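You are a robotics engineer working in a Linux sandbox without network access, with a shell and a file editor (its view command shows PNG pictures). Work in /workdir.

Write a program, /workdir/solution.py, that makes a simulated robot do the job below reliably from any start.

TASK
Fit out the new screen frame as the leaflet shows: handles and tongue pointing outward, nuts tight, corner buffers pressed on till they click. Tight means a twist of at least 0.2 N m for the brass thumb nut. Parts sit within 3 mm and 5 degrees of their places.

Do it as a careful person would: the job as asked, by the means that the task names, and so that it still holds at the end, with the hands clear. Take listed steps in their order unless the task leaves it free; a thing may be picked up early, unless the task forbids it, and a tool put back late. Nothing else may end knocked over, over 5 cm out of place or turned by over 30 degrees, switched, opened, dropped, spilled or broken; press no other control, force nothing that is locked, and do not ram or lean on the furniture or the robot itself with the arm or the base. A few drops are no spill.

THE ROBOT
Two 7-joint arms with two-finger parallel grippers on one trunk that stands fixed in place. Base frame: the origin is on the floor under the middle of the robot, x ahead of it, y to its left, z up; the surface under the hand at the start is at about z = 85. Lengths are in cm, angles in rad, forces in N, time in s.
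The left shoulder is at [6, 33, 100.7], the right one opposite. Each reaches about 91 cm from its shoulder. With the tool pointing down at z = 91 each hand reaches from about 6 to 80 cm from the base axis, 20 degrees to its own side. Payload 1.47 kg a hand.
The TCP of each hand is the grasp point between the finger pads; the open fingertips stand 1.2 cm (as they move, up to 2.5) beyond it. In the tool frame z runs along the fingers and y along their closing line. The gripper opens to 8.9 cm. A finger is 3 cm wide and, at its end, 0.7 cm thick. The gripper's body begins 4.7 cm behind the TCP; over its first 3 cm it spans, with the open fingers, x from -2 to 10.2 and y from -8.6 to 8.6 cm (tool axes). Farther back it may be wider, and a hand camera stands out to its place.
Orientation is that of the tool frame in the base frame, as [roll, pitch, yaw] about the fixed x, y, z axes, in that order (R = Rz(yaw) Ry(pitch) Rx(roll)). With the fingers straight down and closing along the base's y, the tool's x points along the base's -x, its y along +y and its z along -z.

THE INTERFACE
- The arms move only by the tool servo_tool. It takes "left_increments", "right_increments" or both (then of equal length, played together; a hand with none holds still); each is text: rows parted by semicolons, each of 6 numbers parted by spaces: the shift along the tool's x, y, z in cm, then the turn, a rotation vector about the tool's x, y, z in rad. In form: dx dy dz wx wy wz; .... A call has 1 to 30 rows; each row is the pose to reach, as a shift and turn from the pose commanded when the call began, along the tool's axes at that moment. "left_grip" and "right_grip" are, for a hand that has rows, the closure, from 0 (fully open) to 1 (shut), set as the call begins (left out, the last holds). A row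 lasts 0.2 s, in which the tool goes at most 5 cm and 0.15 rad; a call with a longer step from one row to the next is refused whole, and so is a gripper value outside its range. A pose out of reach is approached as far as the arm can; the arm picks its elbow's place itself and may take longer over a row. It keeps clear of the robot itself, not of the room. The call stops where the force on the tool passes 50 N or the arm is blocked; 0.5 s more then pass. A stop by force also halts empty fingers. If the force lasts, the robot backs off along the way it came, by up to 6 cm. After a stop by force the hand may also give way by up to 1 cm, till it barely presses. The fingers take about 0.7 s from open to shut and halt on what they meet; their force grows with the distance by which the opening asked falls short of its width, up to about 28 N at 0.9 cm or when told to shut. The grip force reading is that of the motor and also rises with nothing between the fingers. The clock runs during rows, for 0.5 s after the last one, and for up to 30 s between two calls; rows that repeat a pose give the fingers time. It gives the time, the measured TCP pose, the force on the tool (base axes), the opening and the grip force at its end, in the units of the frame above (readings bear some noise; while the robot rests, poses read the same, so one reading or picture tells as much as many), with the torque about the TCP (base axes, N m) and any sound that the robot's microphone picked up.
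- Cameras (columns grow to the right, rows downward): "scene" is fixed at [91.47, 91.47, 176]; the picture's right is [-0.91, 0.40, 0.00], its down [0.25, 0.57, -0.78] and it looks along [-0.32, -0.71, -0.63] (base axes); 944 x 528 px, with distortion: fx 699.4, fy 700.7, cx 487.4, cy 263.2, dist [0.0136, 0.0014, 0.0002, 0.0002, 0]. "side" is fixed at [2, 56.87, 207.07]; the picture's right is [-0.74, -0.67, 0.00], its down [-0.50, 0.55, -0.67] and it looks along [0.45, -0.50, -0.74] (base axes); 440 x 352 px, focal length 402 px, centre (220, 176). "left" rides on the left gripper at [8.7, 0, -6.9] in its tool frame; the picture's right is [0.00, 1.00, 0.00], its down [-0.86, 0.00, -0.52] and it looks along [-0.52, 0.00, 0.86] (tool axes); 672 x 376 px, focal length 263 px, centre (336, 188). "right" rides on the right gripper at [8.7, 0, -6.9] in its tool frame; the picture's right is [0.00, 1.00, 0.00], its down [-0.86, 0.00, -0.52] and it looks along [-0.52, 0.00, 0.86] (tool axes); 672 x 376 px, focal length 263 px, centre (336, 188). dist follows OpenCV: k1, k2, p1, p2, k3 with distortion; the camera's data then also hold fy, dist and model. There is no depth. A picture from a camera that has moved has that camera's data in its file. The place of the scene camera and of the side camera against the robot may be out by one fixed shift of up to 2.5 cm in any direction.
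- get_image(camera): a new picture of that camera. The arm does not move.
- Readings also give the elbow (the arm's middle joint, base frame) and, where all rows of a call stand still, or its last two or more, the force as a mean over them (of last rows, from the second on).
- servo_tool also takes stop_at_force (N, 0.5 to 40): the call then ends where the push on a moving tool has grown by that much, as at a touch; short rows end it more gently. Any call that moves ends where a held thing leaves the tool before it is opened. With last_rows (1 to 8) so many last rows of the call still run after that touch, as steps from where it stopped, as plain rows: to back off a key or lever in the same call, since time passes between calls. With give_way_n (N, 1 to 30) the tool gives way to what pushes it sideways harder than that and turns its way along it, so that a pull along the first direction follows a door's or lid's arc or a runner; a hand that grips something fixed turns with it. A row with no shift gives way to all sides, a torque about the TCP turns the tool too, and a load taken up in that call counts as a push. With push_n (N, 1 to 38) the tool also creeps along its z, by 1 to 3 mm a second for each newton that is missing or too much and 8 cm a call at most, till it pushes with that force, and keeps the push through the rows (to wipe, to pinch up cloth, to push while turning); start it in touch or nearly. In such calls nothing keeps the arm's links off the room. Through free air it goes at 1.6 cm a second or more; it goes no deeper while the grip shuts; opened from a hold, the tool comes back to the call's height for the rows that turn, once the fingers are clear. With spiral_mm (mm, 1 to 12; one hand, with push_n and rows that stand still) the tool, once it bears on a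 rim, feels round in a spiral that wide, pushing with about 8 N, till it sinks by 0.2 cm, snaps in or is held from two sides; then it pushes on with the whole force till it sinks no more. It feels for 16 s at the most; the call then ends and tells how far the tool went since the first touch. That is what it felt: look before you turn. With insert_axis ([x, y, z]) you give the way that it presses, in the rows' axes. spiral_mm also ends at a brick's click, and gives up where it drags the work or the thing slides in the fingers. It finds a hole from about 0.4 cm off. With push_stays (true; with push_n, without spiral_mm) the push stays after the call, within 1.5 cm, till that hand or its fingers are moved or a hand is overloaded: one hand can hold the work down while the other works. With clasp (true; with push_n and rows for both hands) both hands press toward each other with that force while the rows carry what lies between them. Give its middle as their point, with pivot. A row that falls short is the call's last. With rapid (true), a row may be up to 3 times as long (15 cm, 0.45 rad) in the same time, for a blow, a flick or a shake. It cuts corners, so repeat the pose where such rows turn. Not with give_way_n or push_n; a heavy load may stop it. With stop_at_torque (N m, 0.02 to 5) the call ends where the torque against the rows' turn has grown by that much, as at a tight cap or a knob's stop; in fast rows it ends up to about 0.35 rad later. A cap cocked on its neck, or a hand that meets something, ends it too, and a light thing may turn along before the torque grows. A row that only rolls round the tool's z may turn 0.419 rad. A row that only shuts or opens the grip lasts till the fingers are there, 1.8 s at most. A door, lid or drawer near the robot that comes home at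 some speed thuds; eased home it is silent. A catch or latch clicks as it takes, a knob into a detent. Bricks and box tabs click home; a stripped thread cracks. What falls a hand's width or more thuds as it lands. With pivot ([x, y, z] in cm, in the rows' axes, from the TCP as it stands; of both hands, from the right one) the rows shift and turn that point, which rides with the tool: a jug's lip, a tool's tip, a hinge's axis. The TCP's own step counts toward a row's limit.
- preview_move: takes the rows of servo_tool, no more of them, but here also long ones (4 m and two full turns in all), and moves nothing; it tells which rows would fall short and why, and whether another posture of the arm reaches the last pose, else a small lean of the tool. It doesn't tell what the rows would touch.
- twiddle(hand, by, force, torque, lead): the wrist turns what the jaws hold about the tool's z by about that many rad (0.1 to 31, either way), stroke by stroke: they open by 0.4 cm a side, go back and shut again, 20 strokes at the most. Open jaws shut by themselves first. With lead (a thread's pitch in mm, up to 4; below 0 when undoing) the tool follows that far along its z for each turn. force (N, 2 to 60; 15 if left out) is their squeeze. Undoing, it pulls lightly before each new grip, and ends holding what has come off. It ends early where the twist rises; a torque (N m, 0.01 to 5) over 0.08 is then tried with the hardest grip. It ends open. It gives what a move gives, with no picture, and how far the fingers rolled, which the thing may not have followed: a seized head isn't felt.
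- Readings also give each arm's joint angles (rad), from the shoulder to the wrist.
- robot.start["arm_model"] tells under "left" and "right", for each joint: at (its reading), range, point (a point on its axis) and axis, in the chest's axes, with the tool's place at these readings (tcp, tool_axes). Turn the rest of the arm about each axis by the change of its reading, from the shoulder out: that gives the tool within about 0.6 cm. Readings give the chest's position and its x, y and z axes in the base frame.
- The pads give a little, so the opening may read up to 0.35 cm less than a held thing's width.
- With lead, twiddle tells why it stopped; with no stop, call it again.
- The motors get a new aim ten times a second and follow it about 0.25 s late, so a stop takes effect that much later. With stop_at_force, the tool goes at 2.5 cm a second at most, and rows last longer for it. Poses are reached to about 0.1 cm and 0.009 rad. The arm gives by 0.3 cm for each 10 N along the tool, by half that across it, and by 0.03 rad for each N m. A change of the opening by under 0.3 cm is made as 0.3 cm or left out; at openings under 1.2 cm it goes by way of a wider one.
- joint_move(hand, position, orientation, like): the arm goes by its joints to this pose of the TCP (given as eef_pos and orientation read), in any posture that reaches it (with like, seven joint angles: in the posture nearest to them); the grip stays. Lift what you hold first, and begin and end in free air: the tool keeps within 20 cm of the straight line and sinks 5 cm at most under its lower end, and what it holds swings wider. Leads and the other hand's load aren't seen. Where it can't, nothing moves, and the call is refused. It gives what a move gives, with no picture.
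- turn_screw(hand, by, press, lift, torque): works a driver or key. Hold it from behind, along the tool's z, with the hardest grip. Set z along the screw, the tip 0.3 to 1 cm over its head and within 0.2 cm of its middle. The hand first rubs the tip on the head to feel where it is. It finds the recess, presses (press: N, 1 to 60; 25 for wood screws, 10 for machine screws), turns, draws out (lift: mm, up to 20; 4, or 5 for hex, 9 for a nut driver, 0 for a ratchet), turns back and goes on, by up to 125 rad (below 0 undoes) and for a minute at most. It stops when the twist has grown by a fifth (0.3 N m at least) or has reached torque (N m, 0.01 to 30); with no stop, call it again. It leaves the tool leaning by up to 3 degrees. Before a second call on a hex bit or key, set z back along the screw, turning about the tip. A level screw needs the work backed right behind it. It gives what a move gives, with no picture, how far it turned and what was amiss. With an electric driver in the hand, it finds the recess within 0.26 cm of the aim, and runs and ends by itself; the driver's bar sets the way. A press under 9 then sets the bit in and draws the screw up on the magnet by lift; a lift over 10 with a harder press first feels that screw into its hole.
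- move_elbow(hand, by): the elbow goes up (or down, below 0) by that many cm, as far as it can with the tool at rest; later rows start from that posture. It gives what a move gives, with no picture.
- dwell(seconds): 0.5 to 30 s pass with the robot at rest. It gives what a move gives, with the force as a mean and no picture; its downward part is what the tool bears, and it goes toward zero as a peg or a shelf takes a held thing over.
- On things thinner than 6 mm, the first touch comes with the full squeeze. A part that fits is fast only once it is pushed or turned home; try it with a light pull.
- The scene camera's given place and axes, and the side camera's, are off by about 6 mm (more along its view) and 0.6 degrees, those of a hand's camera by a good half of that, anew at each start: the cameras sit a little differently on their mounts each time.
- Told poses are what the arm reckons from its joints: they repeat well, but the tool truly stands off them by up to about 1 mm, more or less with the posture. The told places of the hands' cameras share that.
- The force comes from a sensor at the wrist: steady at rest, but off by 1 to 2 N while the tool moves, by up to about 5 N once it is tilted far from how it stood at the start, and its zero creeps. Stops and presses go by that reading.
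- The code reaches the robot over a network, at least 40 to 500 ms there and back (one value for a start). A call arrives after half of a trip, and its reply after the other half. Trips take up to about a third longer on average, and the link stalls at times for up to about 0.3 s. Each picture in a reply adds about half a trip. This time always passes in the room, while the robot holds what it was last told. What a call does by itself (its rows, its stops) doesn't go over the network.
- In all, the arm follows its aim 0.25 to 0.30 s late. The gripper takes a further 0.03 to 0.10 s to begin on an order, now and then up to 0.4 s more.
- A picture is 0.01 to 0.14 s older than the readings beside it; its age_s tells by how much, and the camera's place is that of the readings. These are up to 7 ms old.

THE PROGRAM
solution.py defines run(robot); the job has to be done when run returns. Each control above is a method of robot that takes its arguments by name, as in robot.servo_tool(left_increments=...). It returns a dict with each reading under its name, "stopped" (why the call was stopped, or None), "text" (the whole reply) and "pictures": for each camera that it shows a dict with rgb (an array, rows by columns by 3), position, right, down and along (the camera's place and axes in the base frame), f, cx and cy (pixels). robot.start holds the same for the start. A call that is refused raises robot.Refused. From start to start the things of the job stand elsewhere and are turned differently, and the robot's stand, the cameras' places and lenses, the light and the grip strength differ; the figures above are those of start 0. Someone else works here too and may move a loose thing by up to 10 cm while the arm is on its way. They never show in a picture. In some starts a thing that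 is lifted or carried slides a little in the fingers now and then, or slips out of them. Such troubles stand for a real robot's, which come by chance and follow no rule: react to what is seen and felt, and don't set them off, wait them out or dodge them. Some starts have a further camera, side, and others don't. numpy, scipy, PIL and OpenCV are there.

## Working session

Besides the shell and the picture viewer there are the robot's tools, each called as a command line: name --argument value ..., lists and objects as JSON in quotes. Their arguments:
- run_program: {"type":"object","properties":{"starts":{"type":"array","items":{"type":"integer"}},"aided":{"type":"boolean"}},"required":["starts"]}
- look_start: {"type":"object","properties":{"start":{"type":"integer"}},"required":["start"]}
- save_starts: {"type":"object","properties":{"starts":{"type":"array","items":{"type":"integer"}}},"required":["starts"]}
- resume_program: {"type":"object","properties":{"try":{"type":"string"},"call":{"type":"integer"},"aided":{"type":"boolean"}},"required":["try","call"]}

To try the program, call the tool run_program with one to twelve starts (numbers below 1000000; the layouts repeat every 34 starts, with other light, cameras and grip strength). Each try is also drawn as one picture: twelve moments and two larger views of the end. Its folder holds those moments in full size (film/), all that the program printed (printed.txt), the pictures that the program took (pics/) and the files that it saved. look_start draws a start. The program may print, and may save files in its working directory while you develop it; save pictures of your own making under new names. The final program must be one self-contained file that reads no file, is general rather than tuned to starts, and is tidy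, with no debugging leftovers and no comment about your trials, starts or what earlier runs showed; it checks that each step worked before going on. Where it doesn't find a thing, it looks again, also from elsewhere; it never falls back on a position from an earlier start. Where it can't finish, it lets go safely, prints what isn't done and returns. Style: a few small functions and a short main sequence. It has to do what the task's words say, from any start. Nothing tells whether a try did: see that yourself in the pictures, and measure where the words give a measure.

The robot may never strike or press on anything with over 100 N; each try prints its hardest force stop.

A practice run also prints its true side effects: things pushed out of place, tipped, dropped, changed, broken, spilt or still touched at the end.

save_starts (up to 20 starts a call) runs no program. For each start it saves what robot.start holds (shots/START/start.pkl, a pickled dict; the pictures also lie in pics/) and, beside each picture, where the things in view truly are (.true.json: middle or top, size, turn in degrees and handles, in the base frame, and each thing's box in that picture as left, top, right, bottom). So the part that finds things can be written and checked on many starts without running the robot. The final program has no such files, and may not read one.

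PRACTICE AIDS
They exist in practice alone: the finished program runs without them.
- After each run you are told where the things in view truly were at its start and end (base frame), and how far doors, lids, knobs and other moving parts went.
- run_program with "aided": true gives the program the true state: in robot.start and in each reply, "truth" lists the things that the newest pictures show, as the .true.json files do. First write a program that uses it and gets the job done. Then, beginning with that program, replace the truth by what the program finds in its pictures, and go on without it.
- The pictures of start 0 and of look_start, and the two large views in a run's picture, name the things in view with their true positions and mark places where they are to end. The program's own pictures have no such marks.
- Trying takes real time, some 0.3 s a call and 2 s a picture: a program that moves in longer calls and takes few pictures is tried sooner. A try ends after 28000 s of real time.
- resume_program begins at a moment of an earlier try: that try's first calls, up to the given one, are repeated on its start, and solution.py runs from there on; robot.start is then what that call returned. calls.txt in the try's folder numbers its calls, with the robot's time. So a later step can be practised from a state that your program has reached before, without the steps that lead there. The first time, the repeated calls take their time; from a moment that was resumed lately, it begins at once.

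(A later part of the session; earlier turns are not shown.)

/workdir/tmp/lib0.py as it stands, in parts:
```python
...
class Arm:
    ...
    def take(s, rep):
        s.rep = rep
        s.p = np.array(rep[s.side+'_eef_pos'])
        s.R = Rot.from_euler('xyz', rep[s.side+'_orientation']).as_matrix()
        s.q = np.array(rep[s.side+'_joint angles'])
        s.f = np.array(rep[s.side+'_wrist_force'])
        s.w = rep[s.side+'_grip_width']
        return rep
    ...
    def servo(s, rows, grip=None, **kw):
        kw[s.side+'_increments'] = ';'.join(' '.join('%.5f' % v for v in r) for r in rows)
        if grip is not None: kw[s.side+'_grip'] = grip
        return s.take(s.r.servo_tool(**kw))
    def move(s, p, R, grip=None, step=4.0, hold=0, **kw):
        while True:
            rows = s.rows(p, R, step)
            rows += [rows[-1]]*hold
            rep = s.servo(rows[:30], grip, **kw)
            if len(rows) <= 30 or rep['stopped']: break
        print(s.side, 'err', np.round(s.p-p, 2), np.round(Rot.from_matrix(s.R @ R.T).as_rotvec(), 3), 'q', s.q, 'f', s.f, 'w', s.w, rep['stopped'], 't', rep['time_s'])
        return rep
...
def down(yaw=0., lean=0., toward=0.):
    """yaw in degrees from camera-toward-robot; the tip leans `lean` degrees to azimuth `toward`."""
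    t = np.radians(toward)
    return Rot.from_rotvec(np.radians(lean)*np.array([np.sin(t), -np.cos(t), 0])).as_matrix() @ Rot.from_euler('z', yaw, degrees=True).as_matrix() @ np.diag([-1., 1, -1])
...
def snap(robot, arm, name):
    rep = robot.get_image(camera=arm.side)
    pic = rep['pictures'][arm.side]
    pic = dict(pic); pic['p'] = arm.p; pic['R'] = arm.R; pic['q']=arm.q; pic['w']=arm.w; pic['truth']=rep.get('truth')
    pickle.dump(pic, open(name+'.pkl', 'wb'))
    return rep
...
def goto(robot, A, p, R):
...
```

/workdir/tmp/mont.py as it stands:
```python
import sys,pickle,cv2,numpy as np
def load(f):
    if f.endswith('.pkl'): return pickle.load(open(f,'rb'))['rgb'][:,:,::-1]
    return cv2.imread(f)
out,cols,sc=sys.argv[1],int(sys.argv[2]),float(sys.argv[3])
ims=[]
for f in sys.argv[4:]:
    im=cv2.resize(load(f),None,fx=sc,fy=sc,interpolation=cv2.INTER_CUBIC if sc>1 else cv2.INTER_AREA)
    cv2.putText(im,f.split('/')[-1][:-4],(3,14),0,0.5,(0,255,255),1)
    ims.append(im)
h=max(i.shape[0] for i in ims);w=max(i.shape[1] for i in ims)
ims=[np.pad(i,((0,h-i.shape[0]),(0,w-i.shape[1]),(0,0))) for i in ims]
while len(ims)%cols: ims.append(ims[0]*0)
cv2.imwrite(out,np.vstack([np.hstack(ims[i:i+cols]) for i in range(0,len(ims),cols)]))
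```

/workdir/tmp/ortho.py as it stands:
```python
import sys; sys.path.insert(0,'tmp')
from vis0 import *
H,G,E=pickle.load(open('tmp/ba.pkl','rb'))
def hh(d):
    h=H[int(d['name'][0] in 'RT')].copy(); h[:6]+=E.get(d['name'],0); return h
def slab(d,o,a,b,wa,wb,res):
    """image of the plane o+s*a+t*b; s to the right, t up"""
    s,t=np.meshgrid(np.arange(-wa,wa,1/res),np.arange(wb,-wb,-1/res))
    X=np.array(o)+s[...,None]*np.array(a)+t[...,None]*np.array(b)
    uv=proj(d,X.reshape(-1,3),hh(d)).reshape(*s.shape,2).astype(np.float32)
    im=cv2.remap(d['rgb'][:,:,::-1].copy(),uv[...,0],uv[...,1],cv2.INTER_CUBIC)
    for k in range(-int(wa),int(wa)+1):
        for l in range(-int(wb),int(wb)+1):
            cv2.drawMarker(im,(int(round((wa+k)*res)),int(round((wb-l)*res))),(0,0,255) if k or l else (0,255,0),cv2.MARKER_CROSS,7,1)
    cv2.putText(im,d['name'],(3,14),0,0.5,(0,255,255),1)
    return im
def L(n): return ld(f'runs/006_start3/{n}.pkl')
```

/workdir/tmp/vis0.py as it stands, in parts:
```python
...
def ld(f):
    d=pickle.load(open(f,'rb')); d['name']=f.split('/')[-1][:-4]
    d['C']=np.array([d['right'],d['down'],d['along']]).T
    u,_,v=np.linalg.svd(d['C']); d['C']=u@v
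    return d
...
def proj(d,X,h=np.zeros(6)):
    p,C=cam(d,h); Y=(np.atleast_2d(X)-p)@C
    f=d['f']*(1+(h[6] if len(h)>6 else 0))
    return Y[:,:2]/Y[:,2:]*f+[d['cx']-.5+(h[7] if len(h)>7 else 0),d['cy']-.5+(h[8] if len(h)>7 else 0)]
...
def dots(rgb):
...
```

View /workdir/tmp/a.png

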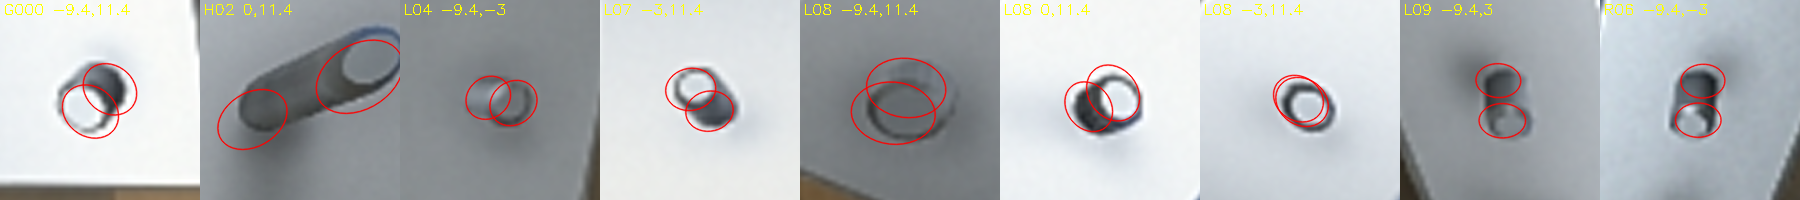

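View /workdir/tmp/b.png

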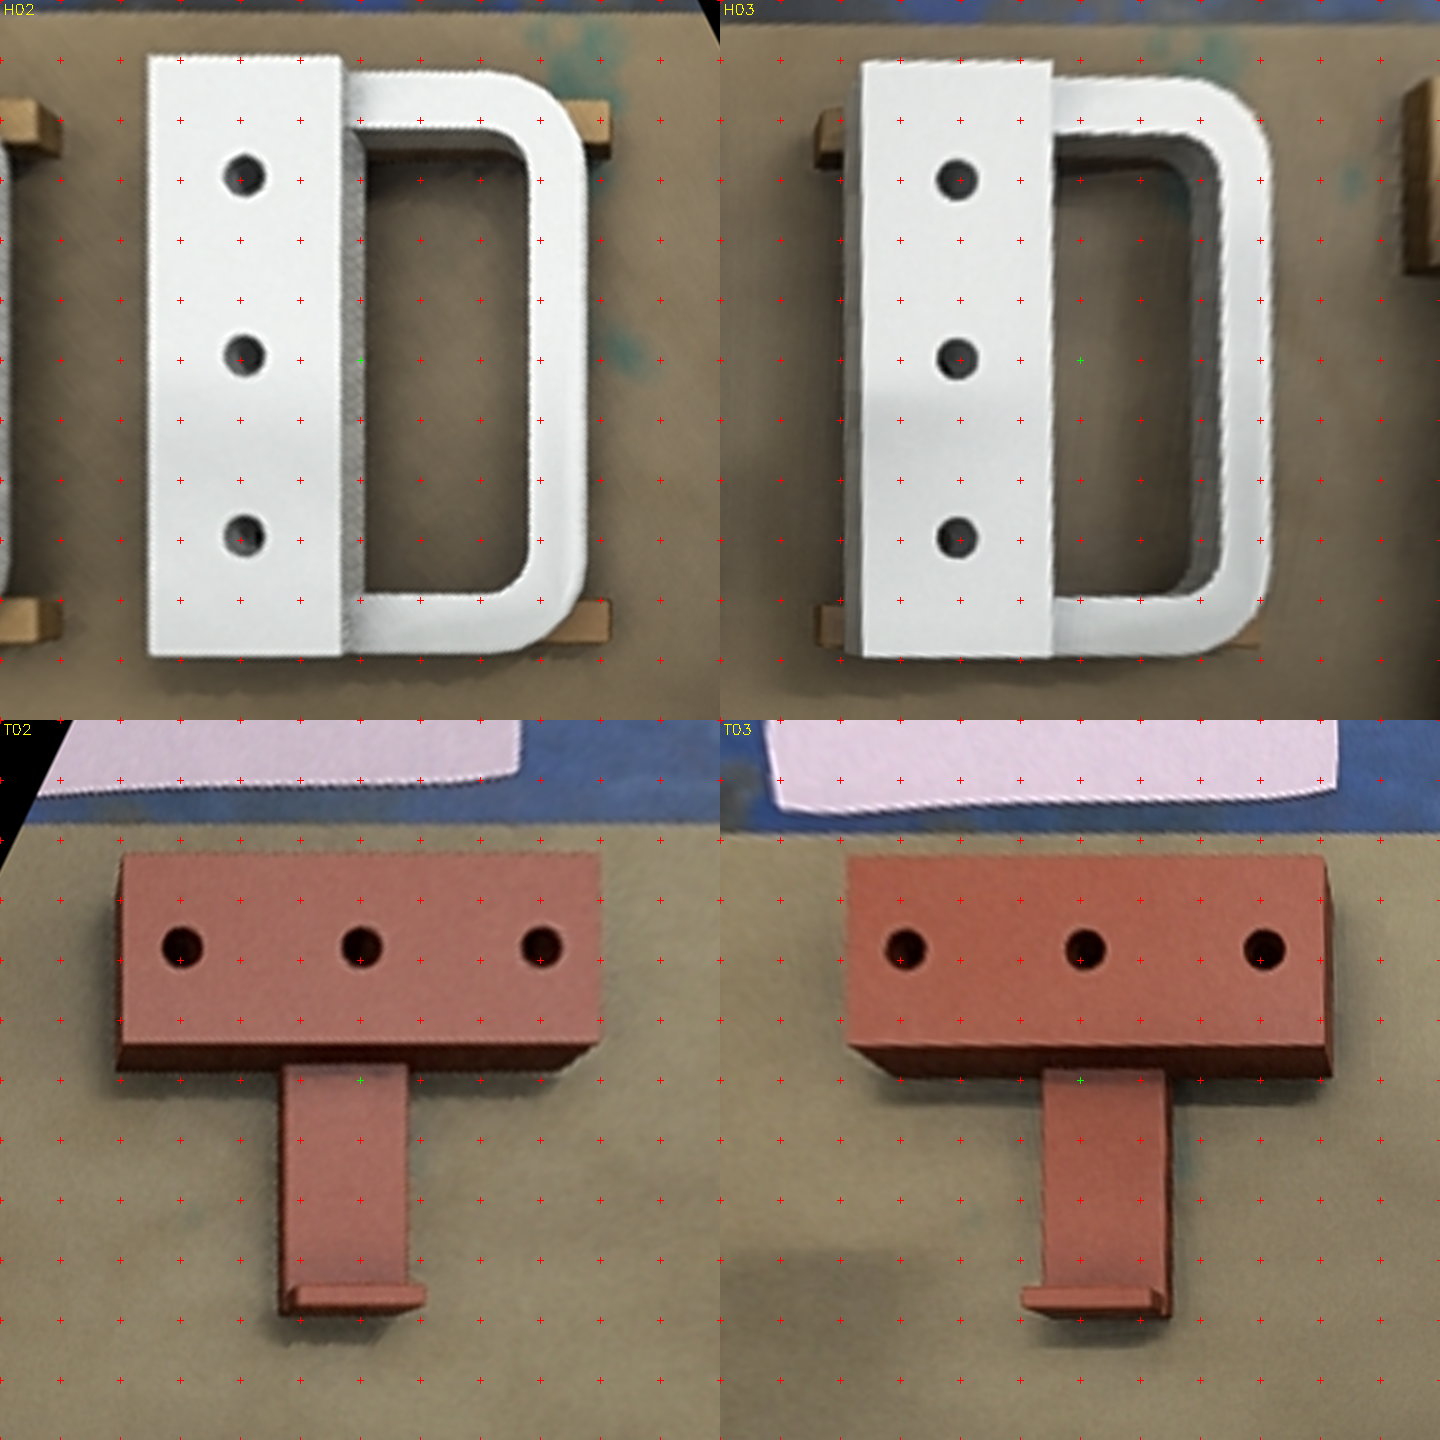

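```bash
cd /workdir; python3 -c "
import pickle
print({(c,tuple(sorted(p)),p['rgb'].shape) for i in range(36) for c,p in pickle.load(open(f'shots/{i}/start.pkl','rb'))['pictures'].items()})"
cat >> tmp/lib0.py <<'E'
np.set_printoptions(precision=3,suppress=True,linewidth=170)
def ext(w): return np.sqrt(5.5**2-(w/2-0.9)**2)-3.0
def tcp_for(c, R, w, tip_z):
    """TCP so that the lowest fingertip corner is at tip_z and the pad's grip patch is above c."""
    z=R[:,2]; tip=np.array([c[0],c[1],tip_z+1.5*abs(R[2,0])])
    return tip-z*ext(w)
def fine(A,p,R,n=3,**kw):
    for i in range(n):
        A.move(p,R,hold=1,**kw)
        if np.linalg.norm(A.p-p)<0.03: break
def truth(robot,A,name,tag):
    rep=snap(robot,A,tag)
    for t in rep.get('truth',[]) if isinstance(rep.get('truth'),list) else []:
        if name in t['name']: print('   T',tag,t['name'],t['centre'],t['yaw'],t['tilt'])
    return rep
def clo(w): return float(np.clip(1-w/8.9,0,1))
E
cat tmp/lib0.py > solution.py; cat >> solution.py <<'E'
def run(robot):
    L, R = Arm(robot, 'left'), Arm(robot, 'right')
    print(type(robot.start['truth']), str(robot.start['truth'])[:300])
    goto(robot,L,[55,25,105],down(180))
    Rm=down(180,8); p=tcp_for([74,24.2],Rm,3.2,87.15)
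    L.move(p+[0,0,6],Rm,grip=clo(5))
    for i in range(2):
        L.take(robot.dwell(seconds=0.5)); print('dwell',L.p-p-[0,0,6])
    fine(L,p+[0,0,6],Rm); truth(robot,L,'handle','h0')
    L.move(p,Rm,step=1.5,hold=1)
    L.servo([np.zeros(6)],1.0); print(L.rep['text']); truth(robot,L,'handle','h1')
    g=L.R.T@(np.array([74,24.2,87.0])-L.p); Rg=L.R.copy()
    L.move(L.p+[0,0,6],Rm,step=1.5); truth(robot,L,'handle','h2')
    Z=lambda a:Rot.from_euler('z',a,degrees=True).as_matrix()
    L.move([65,15,96],Z(-90)@Rg)
    Rm=Z(180)@Rg; p=np.array([67.5,12.4,88.4])-Rm@g
    fine(L,p+[0,0,2.6],Rm); truth(robot,L,'handle','h3')
    rep=L.move(p+[0,0,-.3],Rm,step=0.3,stop_at_force=6); print(rep['text'])
    truth(robot,L,'handle','h4')
E
```

```text
{('right', ('age_s', 'along', 'cx', 'cy', 'down', 'f', 'position', 'rgb', 'right'), (376, 672, 3)), ('side', ('age_s', 'along', 'cx', 'cy', 'down', 'f', 'position', 'rgb', 'right'), (352, 440, 3)), ('scene', ('age_s', 'along', 'cx', 'cy', 'dist', 'down', 'f', 'fy', 'model', 'position', 'rgb', 'right'), (528, 944, 3)), ('left', ('age_s', 'along', 'cx', 'cy', 'down', 'f', 'position', 'rgb', 'right'), (376, 672, 3))}
```

run_program --starts '[3]' --aided true

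```text
start 3: the program ran to its end; ended at 29 s after 20 calls; force stops 0; side effects: ns handle1 is still touched; picture: runs/007_start3/film.png
truly, at the start (base frame, cm): screen handle middle [74.0, 32.5, 87.6], turned -90.0 degrees; screen handle middle [74.0, 22.2, 87.6], turned -90.0 degrees; register tongue middle [75.8, -25.0, 86.8], turned 180.0 degrees; brass thumb nut middle [67.0, -19.0, 87.0], turned -90.0 degrees; brass thumb nut middle [67.0, -25.0, 87.0], turned -90.0 degrees; brass thumb nut middle [67.0, -31.0, 87.0], turned -90.0 degrees; corner buffer middle [61.0, 34.5, 87.8], turned -90.0 degrees; corner buffer middle [61.0, -19.0, 87.8], turned -90.0 degrees; corner buffer middle [61.0, -25.0, 87.8], turned -90.0 degrees; corner buffer middle [61.0, -31.0, 87.8], turned -90.0 degrees
truly, at the end (base frame, cm): screen handle middle [74.0, 32.5, 87.6], turned -90.0 degrees; screen handle middle [67.5, 14.5, 91.1], turned 90.0 degrees; register tongue middle [75.8, -25.0, 86.8], turned 180.0 degrees; brass thumb nut middle [67.0, -19.0, 87.0], turned -90.0 degrees; brass thumb nut middle [67.0, -25.0, 87.0], turned -90.0 degrees; brass thumb nut middle [67.0, -31.0, 87.0], turned -90.0 degrees; corner buffer middle [61.0, 34.5, 87.8], turned -90.0 degrees; corner buffer middle [61.0, -19.0, 87.8], turned -90.0 degrees; corner buffer middle [61.0, -25.0, 87.8], turned -90.0 degrees; corner buffer middle [61.0, -31.0, 87.8], turned -90.0 degrees; new screen frame middle [67.5, 1.0, 88.3], turned -90.0 degrees; screen parts board middle [65.0, 1.0, 86.0], turned -90.0 degrees; screen leaflet middle [95.3, 15.1, 98.3], turned -95.0 degrees
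eft joints allow a turn about the tool's z of: [3.491, -3.316]
chest position: [-0.01, 0.03, 100.71]
chest axes: [[1.0, 0.0, 0.0], [0.0, 1.0, 0.0], [0.0, 0.0, 1.0]]
   T h1 screen handle [74.0, 32.5, 87.6] -90.0 0
   T h1 screen handle [74.0, 22.1, 87.6] -90.0 0
left err [-0.01  0.14  0.02] [0.006 0.006 0.001] q [ 0.258  0.679 -0.195  1.154  0.112  1.187  0.079] f [-0.3 -0.1 -0.5] w 3.19 None t 17.7
   T h2 screen handle [74.0, 32.5, 87.6] -90.0 0
   T h2 screen handle [74.0, 22.2, 93.7] -90.0 0
left err [-0.05 -0.05  0.02] [-0.001 -0.005 -0.003] q [ 0.134  0.487  0.155  1.424  0.063  1.199 -1.323] f [-0.1  0.2 -0.5] w 3.19 None t 21.4
left err [ 0.06 -0.02 -0.04] [-0.004 -0.001  0.005] q [ 0.148  0.901  0.365  0.805 -0.23   1.597 -2.728] f [-0.2  0.4 -0.4] w 3.19 None t 25.0
left err [-0.05 -0.01  0.02] [ 0.005  0.001 -0.004] q [ 0.154  0.904  0.363  0.799 -0.237  1.604 -2.733] f [-0.1  0.4 -0.9] w 3.19 None t 26.1
left err [0.05 0.03 0.01] [-0.005 -0.001 -0.003] q [ 0.147  0.901  0.367  0.806 -0.232  1.597 -2.737] f [ 0.   0.2 -0.6] w 3.19 None t 27.2
   T h3 screen handle [74.0, 32.5, 87.6] -90.0 0
   T h3 screen handle [67.5, 14.5, 91.6] 90.0 0
left err [0.07 0.03 2.41] [-0.007 -0.004 -0.003] q [ 0.138  0.888  0.368  0.843 -0.232  1.567 -2.733] f [-0.3  0.4  0.6] w 3.19 stopped in row 5 (left hand): the force on the tool changed by as much as was asked; the commanded pose now lies on the row's line, as far along as the tool got t 29.0
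time_s: 29.0
left_eef_pos: [67.89, 12.49, 93.24]
left_orientation: [-3.138, -0.131, 3.14]
left_wrist_force: [-0.3, 0.4, 0.6]
left_moment: [-0.03, -0.03, 0.01]
left_grip_width: 3.19
left_grasp_force: 27.7
left_joint angles: [0.138, 0.888, 0.368, 0.843, -0.232, 1.567, -2.733]
left_elbow: [31.3, 27.61, 115.38]
right_eef_pos: [35.43, -16.63, 121.31]
right_orientation: [3.142, 0.0, -3.141]
right_wrist_force: [0.4, -0.2, -0.1]
right_moment: [0.04, 0.06, 0.01]
right_grip_width: 8.89
right_grasp_force: 0.0
right_joint angles: [1.236, -0.422, -0.487, 1.669, -0.201, 1.847, -2.41]
right_elbow: [5.79, -41.22, 129.31]
left joints allow a turn about the tool's z of: [0.349, -6.109]
chest position: [-0.01, 0.03, 100.71]
chest axes: [[1.0, 0.0, 0.0], [0.0, 1.0, 0.0], [0.0, 0.0, 1.0]]
stopped in row 5 (left hand): the force on the tool changed by as much as was asked; the commanded pose now lies on the row's line, as far along as the tool got
   T h4 screen handle [74.0, 32.5, 87.6] -90.0 0
   T h4 screen handle [67.5, 14.5, 91.1] 90.0 0
```

```bash
cd /workdir; grep -v '^\(right\|chest\|left_[ejo]\)' runs/007_start3/printed.txt | head -24|cut -c1-220; python3 tmp/mont.py tmp/a.png 2 1.4 runs/007_start3/h[0134].pkl
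```

```text
<class 'list'> [{'name': 'screen handle', 'centre': [74.0, 32.5, 87.6], 'size': [7.2, 10.0, 1.2], 'yaw': -90.0, 'tilt': 0, 'foot_top_z': [87.0, 88.2]}, {'name': 'screen handle', 'centre': [74.0, 22.2, 87.6], 'size': [7.2
left jump [0.01 0.03 0.01] q [ 0.379  0.059 -0.227  1.735  0.014  1.349  0.15 ] None t 3.9
   want [ 0.19  0.06 -0.02  1.73  0.    1.35  0.16] real 4.3
left err [-0.06 -0.01  0.1 ] [-0.002 -0.001 -0.   ] q [ 0.264  0.668 -0.202  1.171  0.12   1.173  0.073] f [ 0.  -0.1  0.3] w 4.99 None t 6.5
dwell [-0.058 -0.01   0.09 ]
dwell [-0.058 -0.01   0.09 ]
left err [ 0.09  0.   -0.08] [-0.002 -0.001 -0.   ] q [ 0.262  0.675 -0.202  1.164  0.122  1.173  0.073] f [0.  0.2 0.6] w 4.99 None t 10.6
left err [-0.05 -0.01 -0.  ] [ 0.007 -0.     0.001] q [ 0.267  0.674 -0.206  1.164  0.113  1.178  0.079] f [-0.1 -0.2  0.1] w 4.99 None t 11.7
left err [-0.04 -0.01 -0.  ] [-0.002 -0.001 -0.   ] q [ 0.264  0.67  -0.202  1.169  0.12   1.173  0.073] f [-0.2 -0.2  0. ] w 4.99 None t 12.7
   T h0 screen handle [74.0, 32.5, 87.6] -90.0 0
   T h0 screen handle [74.0, 22.2, 87.6] -90.0 0
left err [ 0.02 -0.07 -0.05] [-0.004  0.005  0.002] q [ 0.264  0.71  -0.192  1.278  0.129  1.033  0.068] f [-0.1  0.1  0.1] w 4.99 None t 14.6
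time_s: 15.9
left_wrist_force: [0.0, 0.2, 0.2]
left_mean force: [-0.14, 0.13, 0.15]
left_moment: [-0.01, -0.01, 0.01]
left_grip_width: 3.19
left_grasp_force: 27.7
left joints allow a turn about the tool's z of: [3.491, -3.316]
   T h1 screen handle [74.0, 32.5, 87.6] -90.0 0
   T h1 screen handle [74.0, 22.1, 87.6] -90.0 0
left err [-0.01  0.14  0.02] [0.006 0.006 0.001] q [ 0.258  0.679 -0.195  1.154  0.112  1.187  0.079] f [-0.3 -0.1 -0.5] w 3.19 None t 17.7
   T h2 screen handle [74.0, 32.5, 87.6] -90.0 0
   T h2 screen handle [74.0, 22.2, 93.7] -90.0 0
```

View /workdir/tmp/a.png

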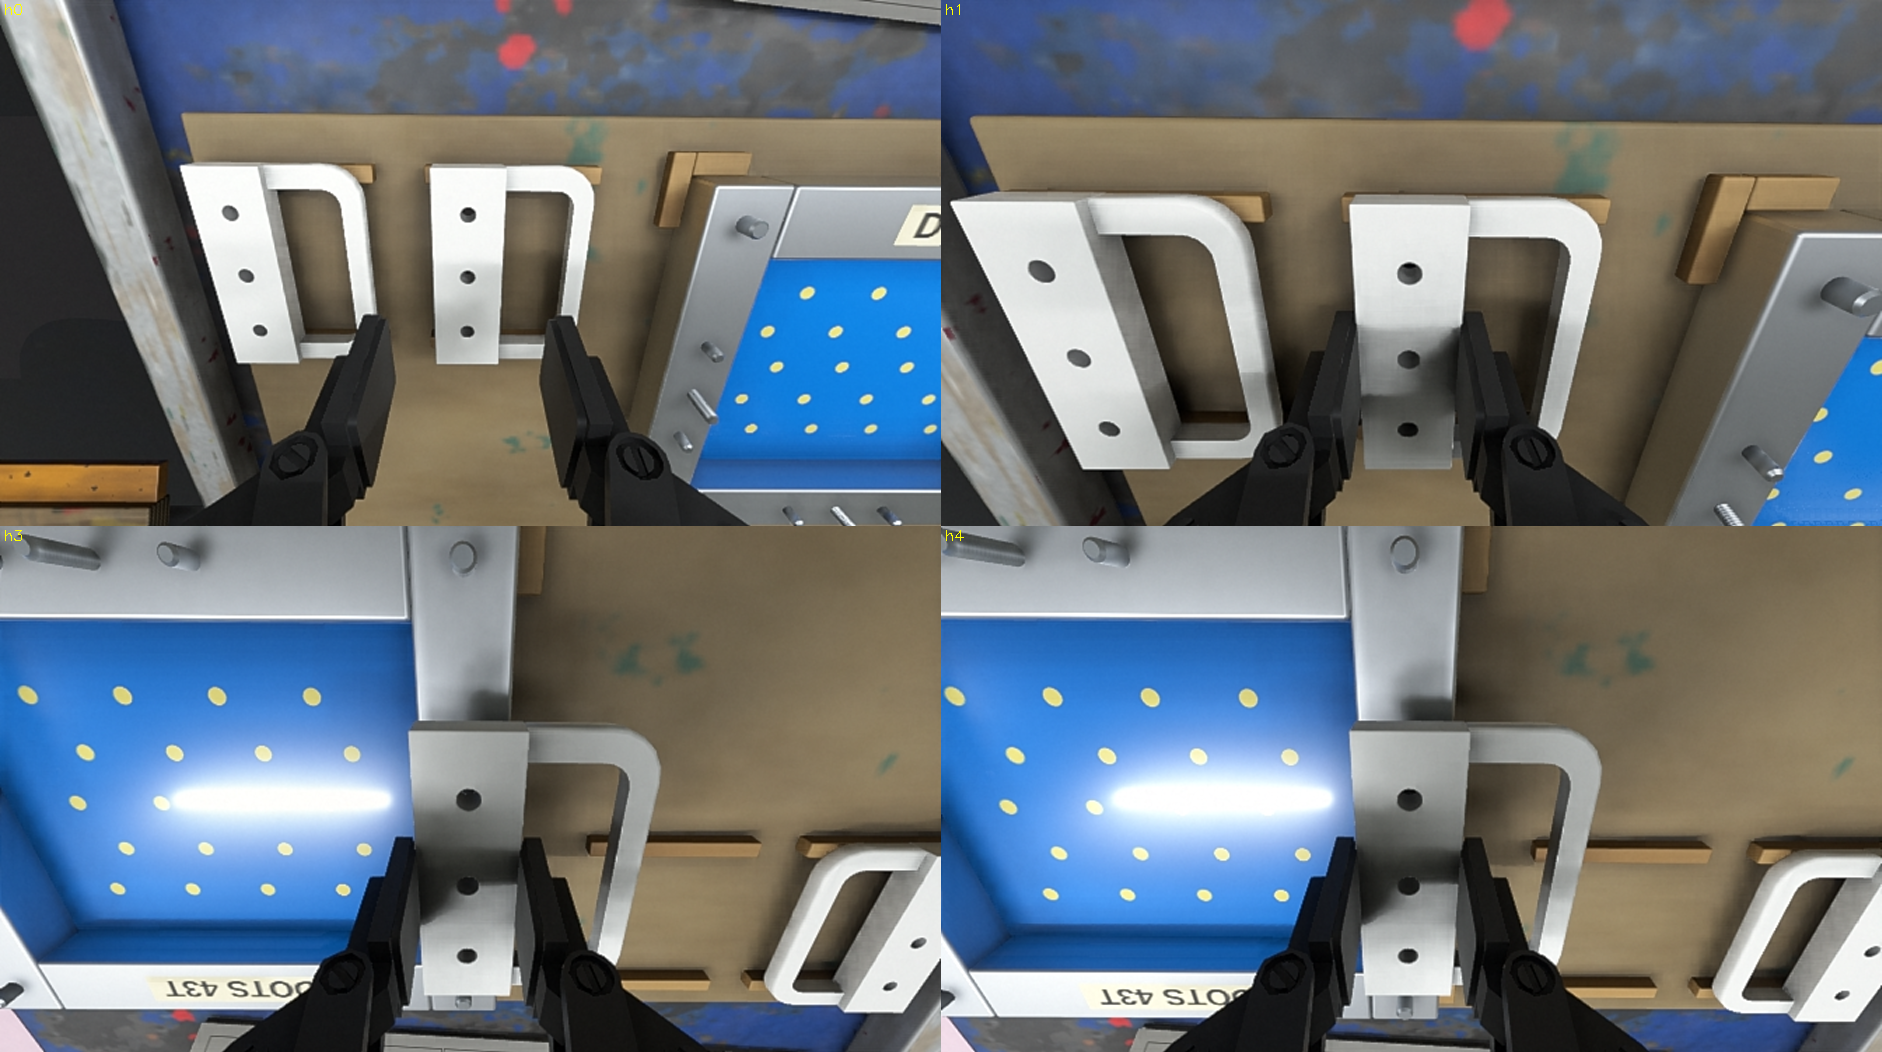

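```bash
cd /workdir; cat >> tmp/lib0.py <<'E'
def brief(A):
    r=A.rep; s=A.side
    extra={k:v for k,v in r.items() if k not in ('text','pictures','truth','chest position','chest axes') and not k.startswith(('left_','right_')) and 'allow' not in k}
    print(' >',s,A.p,'f',A.f,'m',r[s+'_moment'],'w',A.w,r[s+'_grasp_force'],extra)
    known=tuple(k+':' for k in r)
    for l in r['text'].split('\n'):
        if not l.startswith(known) and l!=r['stopped']: print('   text:',l)
def Z(a): return Rot.from_euler('z',a,degrees=True).as_matrix()
def spiral(A,n,mm,rows=2):
    t=time.time()
    A.servo([np.zeros(6)]*rows,push_n=n,spiral_mm=mm,insert_axis=[float(v) for v in A.R.T@[0,0,-1]]); brief(A); print('   real',round(time.time()-t,1))
E
cat tmp/lib0.py > solution.py; cat >> solution.py <<'E'
def run(robot):
    L, R = Arm(robot, 'left'), Arm(robot, 'right')
    spiral(L,12,3)
    truth(robot,L,'handle','h5')
E
```

```text
(no output)
```

resume_program --try "runs/007_start3" --call 19 --aided true

```text
start 3: the program ran to its end; ended at 33 s after 2 calls; force stops 0; side effects: ns handle1 is still touched; picture: runs/008_start3/film.png
truly, at the start (base frame, cm): screen handle middle [74.0, 32.5, 87.6], turned -90.0 degrees; screen handle middle [74.0, 22.2, 87.6], turned -90.0 degrees; register tongue middle [75.8, -25.0, 86.8], turned 180.0 degrees; brass thumb nut middle [67.0, -19.0, 87.0], turned -90.0 degrees; brass thumb nut middle [67.0, -25.0, 87.0], turned -90.0 degrees; brass thumb nut middle [67.0, -31.0, 87.0], turned -90.0 degrees; corner buffer middle [61.0, 34.5, 87.8], turned -90.0 degrees; corner buffer middle [61.0, -19.0, 87.8], turned -90.0 degrees; corner buffer middle [61.0, -25.0, 87.8], turned -90.0 degrees; corner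 buffer middle [61.0, -31.0, 87.8], turned -90.0 degrees
truly, at the end (base frame, cm): screen handle middle [74.0, 32.5, 87.6], turned -90.0 degrees; screen handle middle [67.5, 14.3, 89.2], turned 90.0 degrees; register tongue middle [75.8, -25.0, 86.8], turned 180.0 degrees; brass thumb nut middle [67.0, -19.0, 87.0], turned -90.0 degrees; brass thumb nut middle [67.0, -25.0, 87.0], turned -90.0 degrees; brass thumb nut middle [67.0, -31.0, 87.0], turned -90.0 degrees; corner buffer middle [61.0, 34.5, 87.8], turned -90.0 degrees; corner buffer middle [61.0, -19.0, 87.8], turned -90.0 degrees; corner buffer middle [61.0, -25.0, 87.8], turned -90.0 degrees; corner buffer middle [61.0, -31.0, 87.8], turned -90.0 degrees; new screen frame middle [67.5, 1.0, 88.3], turned -90.0 degrees; screen parts board middle [65.0, 1.0, 86.0], turned -90.0 degrees; screen leaflet middle [95.3, 15.1, 98.3], turned -95.0 degrees
 > left [67.87 12.35 91.33] f [-0.4  0.5 -0.1] m [-0.08, -0.05, 0.03] w 3.19 27.7 {'stopped': 'stopped in row 2 (left hand): it sank and bears again, or is held from two sides; the commanded pose is now the measured one', 'time_s': 33.0, 'the left tool went since the first touch': [0.0, -0.12, -1.9], 'stopped in row 2 (left hand)': 'it sank and bears again, or is held from two sides; the commanded pose is now the measured one'}
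   real 21.3
   T h5 screen handle [74.0, 32.5, 87.6] -90.0 0
   T h5 screen handle [67.5, 14.3, 89.2] 90.0 0
```

```bash
cd /workdir; cat >> tmp/lib0.py <<'E'
def press(A,n,rows=5):
    t=time.time()
    A.servo([np.zeros(6)]*rows,push_n=n,insert_axis=[float(v) for v in A.R.T@[0,0,-1]]); brief(A); print('   real',round(time.time()-t,1))
def pick(robot,A,c,z0,Rm,w,opn,tag,name,up=6,tip=0.15):
    p=tcp_for(c,Rm,w,z0+tip)
    A.move(p+[0,0,up],Rm,grip=clo(opn)); A.move(p,Rm,step=1.5,hold=1)
    A.servo([np.zeros(6)],1.0); brief(A); truth(robot,A,name,tag+'a')
    g=A.R.T@(np.array([c[0],c[1],z0])-A.p); g[1]=0; Rg=A.R.copy()
    A.move(A.p+[0,0,up],Rm,step=1.5)
    return g,Rg
E
cat tmp/lib0.py > solution.py; cat >> solution.py <<'E'
def run(robot):
    L, R = Arm(robot, 'left'), Arm(robot, 'right')
    try: press(L,15)
    except robot.Refused as e:
        print(e); L.move(L.p-[0,0,1],L.R,step=0.2,stop_at_force=15); brief(L)
    truth(robot,L,'handle','h5')
    L.servo([np.zeros(6)],clo(4.6)); L.move(L.p+[0,0,5],L.R); truth(robot,L,'handle','h6')
    L.move([66,22,98],down(90))
    L.move([70,30,98],down(180,15))
    g,Rg=pick(robot,L,[74,34.5],87.0,down(180,25),3.2,5,'i','handle')
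    Rm=Rg; p=np.array([67.5,-10.4,88.4])-Rm@g
    L.move(L.p+[0,0,1],Rm)
    L.move(p+[0,0,5.5],Rm)
    fine(L,p+[0,0,2.6],Rm,n=2); truth(robot,L,'handle','i3')
    L.move(p+[0,0,-.3],Rm,step=0.3,stop_at_force=6); brief(L); truth(robot,L,'handle','i4')
    spiral(L,12,3); truth(robot,L,'handle','i5')
E
```

```text
(no output)
```

resume_program --try "runs/008_start3" --call 20 --aided true

```text
start 3: the program ran to its end; ended at 69 s after 21 calls; force stops 0; side effects: ns handle0 is still touched; picture: runs/009_start3/film.png
truly, at the start (base frame, cm): screen handle middle [74.0, 32.5, 87.6], turned -90.0 degrees; screen handle middle [74.0, 22.2, 87.6], turned -90.0 degrees; register tongue middle [75.8, -25.0, 86.8], turned 180.0 degrees; brass thumb nut middle [67.0, -19.0, 87.0], turned -90.0 degrees; brass thumb nut middle [67.0, -25.0, 87.0], turned -90.0 degrees; brass thumb nut middle [67.0, -31.0, 87.0], turned -90.0 degrees; corner buffer middle [61.0, 34.5, 87.8], turned -90.0 degrees; corner buffer middle [61.0, -19.0, 87.8], turned -90.0 degrees; corner buffer middle [61.0, -25.0, 87.8], turned -90.0 degrees; corner buffer middle [61.0, -31.0, 87.8], turned -90.0 degrees
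truly, at the end (base frame, cm): screen handle middle [67.4, -12.3, 89.2], turned -90.0 degrees; screen handle middle [67.5, 14.3, 89.2], turned 90.0 degrees; register tongue middle [75.8, -25.0, 86.8], turned 180.0 degrees; brass thumb nut middle [67.0, -19.0, 87.0], turned -90.0 degrees; brass thumb nut middle [67.0, -25.0, 87.0], turned -90.0 degrees; brass thumb nut middle [67.0, -31.0, 87.0], turned -90.0 degrees; corner buffer middle [61.0, 34.5, 87.8], turned -90.0 degrees; corner buffer middle [61.0, -19.0, 87.8], turned -90.0 degrees; corner buffer middle [61.0, -25.0, 87.8], turned -90.0 degrees; corner buffer middle [61.0, -31.0, 87.8], turned -90.0 degrees; new screen frame middle [67.5, 1.0, 88.3], turned -90.0 degrees; screen parts board middle [65.0, 1.0, 86.0], turned -90.0 degrees; fabric panel middle [97.0, -24.2, 85.0], its own corners [[82.7, -28.9, 85.0], [111.5, -27.9, 85.0], [111.2, -16.9, 85.0], [82.3, -17.9, 85.0]], 100% lying open; screen leaflet middle [95.3, 15.1, 98.3], turned -95.0 degrees
-0.001] q [ 0.068  0.476 -0.105  1.766  0.122  0.468 -0.11 ] f [-0.4 -0.8  0.5] w 4.99 None t 49.0
 > left [72.95 34.57 90.05] f [-0.2 -0.4  0.6] m [0.06, -0.05, 0.04] w 3.19 27.5 {'stopped': None, 'time_s': 50.3}
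   T ia screen handle [74.0, 32.5, 87.6] -90.0 0
   T ia screen handle [67.5, 14.3, 89.2] 90.0 0
left err [-0.02  0.04 -0.04] [-0.001  0.002 -0.001] q [ 0.077  0.398 -0.117  1.702  0.098  0.613 -0.091] f [-0.2 -0.7 -0.1] w 3.19 None t 51.9
left err [ 0.02 -0.02 -0.05] [0.    0.002 0.   ] q [ 0.077  0.389 -0.119  1.684  0.094  0.637 -0.087] f [-0.4 -0.3 -0.2] w 3.19 None t 52.8
left err [0.   0.08 0.03] [ 0.002 -0.006  0.001] q [ 0.778  0.752 -0.143  1.091 -0.218  0.967  0.784] f [-0.4 -0.2  0.1] w 3.19 None t 56.6
left err [-0.01 -0.1   0.01] [-0.002  0.001  0.001] q [ 0.777  0.775 -0.141  1.133 -0.218  0.909  0.799] f [-0.3 -0.7  0. ] w 3.19 None t 58.5
left err [-0.03  0.01 -0.  ] [-0.002  0.001  0.001] q [ 0.777  0.771 -0.141  1.14  -0.218  0.906  0.799] f [-0.4 -0.4  0. ] w 3.19 None t 59.5
   T i3 screen handle [67.5, -12.4, 91.4] -90.0 2
   T i3 screen handle [67.5, 14.3, 89.2] 90.0 0
left err [0.04 0.03 0.75] [ 0.    -0.004  0.002] q [ 0.78   0.784 -0.147  1.18  -0.229  0.852  0.817] f [-0.6  0.   0.9] w 3.19 stopped in row 10 (left hand): the force on the tool changed by as much as was asked; the commanded pose now lies on the row's line, as far along as the tool got t 62.4
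 > left [ 66.49 -10.36  91.9 ] f [-0.6  0.   0.9] m [0.08, 0.0, 0.04] w 3.19 27.7 {'stopped': "stopped in row 10 (left hand): the force on the tool changed by as much as was asked; the commanded pose now lies on the row's line, as far along as the tool got", 'time_s': 62.4, 'stopped in row 10 (left hand)': "the force on the tool changed by as much as was asked; the commanded pose now lies on the row's line, as far along as the tool got"}
   T i4 screen handle [67.5, -12.4, 89.3] -90.0 1
   T i4 screen handle [67.5, 14.3, 89.2] 90.0 0
 > left [ 66.32 -10.27  91.77] f [ 0.5 -0.8  1.3] m [0.09, 0.01, 0.04] w 3.19 28.3 {'stopped': 'stopped in row 2 (left hand): it sank and bears again, or is held from two sides; the commanded pose is now the measured one', 'time_s': 68.4, 'the left tool went since the first touch': [-0.15, 0.1, -0.05], 'stopped in row 2 (left hand)': 'it sank and bears again, or is held from two sides; the commanded pose is now the measured one'}
   real 27.8
   T i5 screen handle [67.4, -12.3, 89.2] -90.0 0
   T i5 screen handle [67.5, 14.3, 89.2] 90.0 0
```

```bash
cd /workdir; head -8 runs/009_start3/printed.txt|cut -c1-300; cat > tmp/t.py <<'E'
import sys; sys.path.insert(0,'tmp')
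from ortho import *
from scipy.spatial import cKDTree
c=np.array([67.53,0.99,0]); ZT=88.6; A=9.4; B=11.4
P=[(sx*A,sy*B,.4,0.8) for sx in(-1,1) for sy in (-1,1)]
for a,b in ((0,B),(0,-B)): P+=[(a,b,.3,1.9),(a+3,b,.3,.9),(a-3,b,.3,.9)]
P+=[(-A,0,.3,1.9),(-A,3,.3,.9),(-A,-3,.3,.9)]
t=np.linspace(0,6.2832,40)
tiles=[]
Ds=[L(n) for n in ('G000','H03','L04','L05','L06','L07','L08','L09','R04','R05','R06')]+[ld('runs/007_start3/%s.pkl'%n) for n in ('h0','h3')]+[ld('runs/009_start3/%s.pkl'%n) for n in ('h6',)]
for d in Ds:
    n=d['name']; h0=hh(d)
    uv=dots(d['rgb']); dd,ii=cKDTree(proj(d,G,h0)).query(uv); ok=dd<4
    s=least_squares(lambda e:np.r_[(proj(d,G[ii[ok]],h0+np.r_[e,0,0,0])-uv[ok]).ravel()/.15,e/[.04,.04,.04,.001,.001,.001]],np.zeros(6),loss='soft_l1',x_scale='jac'); h0=h0+np.r_[s.x,0,0,0]
    for x,y,r,h in P:
        m=proj(d,c+[x,y,ZT+h/2],h0)[0]; dist=np.linalg.norm(c+[x,y,89]-d['position'])
        if not(15<m[0]<657 and 12<m[1]<260) or dist>23.5: continue
        K=200/(2.6*263/dist)
        M=np.array([[K,0,100-K*m[0]],[0,K,100-K*m[1]]])
        im=cv2.warpAffine(d['rgb'][:,:,::-1].copy(),M,(200,200),flags=cv2.INTER_CUBIC)
        for z in (ZT,ZT+h):
            uv=proj(d,c+np.c_[x+r*np.cos(t),y+r*np.sin(t),z+0*t],h0)@M[:,:2].T+M[:,2]
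            cv2.polylines(im,[np.int32(uv*16)],True,(0,0,255),1,cv2.LINE_AA,4)
        cv2.putText(im,f'{n} {x},{y}',(3,14),0,0.5,(0,255,255),1); tiles.append(im)
while len(tiles)%9: tiles.append(tiles[0]*0)
cv2.imwrite('tmp/a.png',np.vstack([np.hstack(tiles[i:i+9]) for i in range(0,len(tiles),9)]))
E
python3 tmp/t.py;python3 tmp/mont.py tmp/b.png 2 1.3 runs/009_start3/{h6,ia,i3,i5}.pkl
```

```text
 > left [67.88 12.35 91.32] f [-2.9  1.8 14.2] m [0.04, 0.4, 0.01] w 3.19 27.3 {'stopped': None, 'time_s': 34.6}
   real 10.0
   T h5 screen handle [74.0, 32.5, 87.6] -90.0 0
   T h5 screen handle [67.5, 14.3, 89.2] 90.0 0
left err [-0.01  0.04 -1.24] [0. 0. 0.] q [ 0.166  0.927  0.365  0.717 -0.237  1.658 -2.738] f [-0.2  0.2 -0.3] w 4.6 None t 37.4
   T h6 screen handle [74.0, 32.5, 87.6] -90.0 0
   T h6 screen handle [67.5, 14.3, 89.2] 90.0 0
left err [ 0.02 -0.04  0.1 ] [-0.004 -0.     0.004] q [ 0.086  0.489  0.131  1.346 -0.059  1.309 -1.351] f [0. 0. 0.] w 4.6 None t 41.1
```

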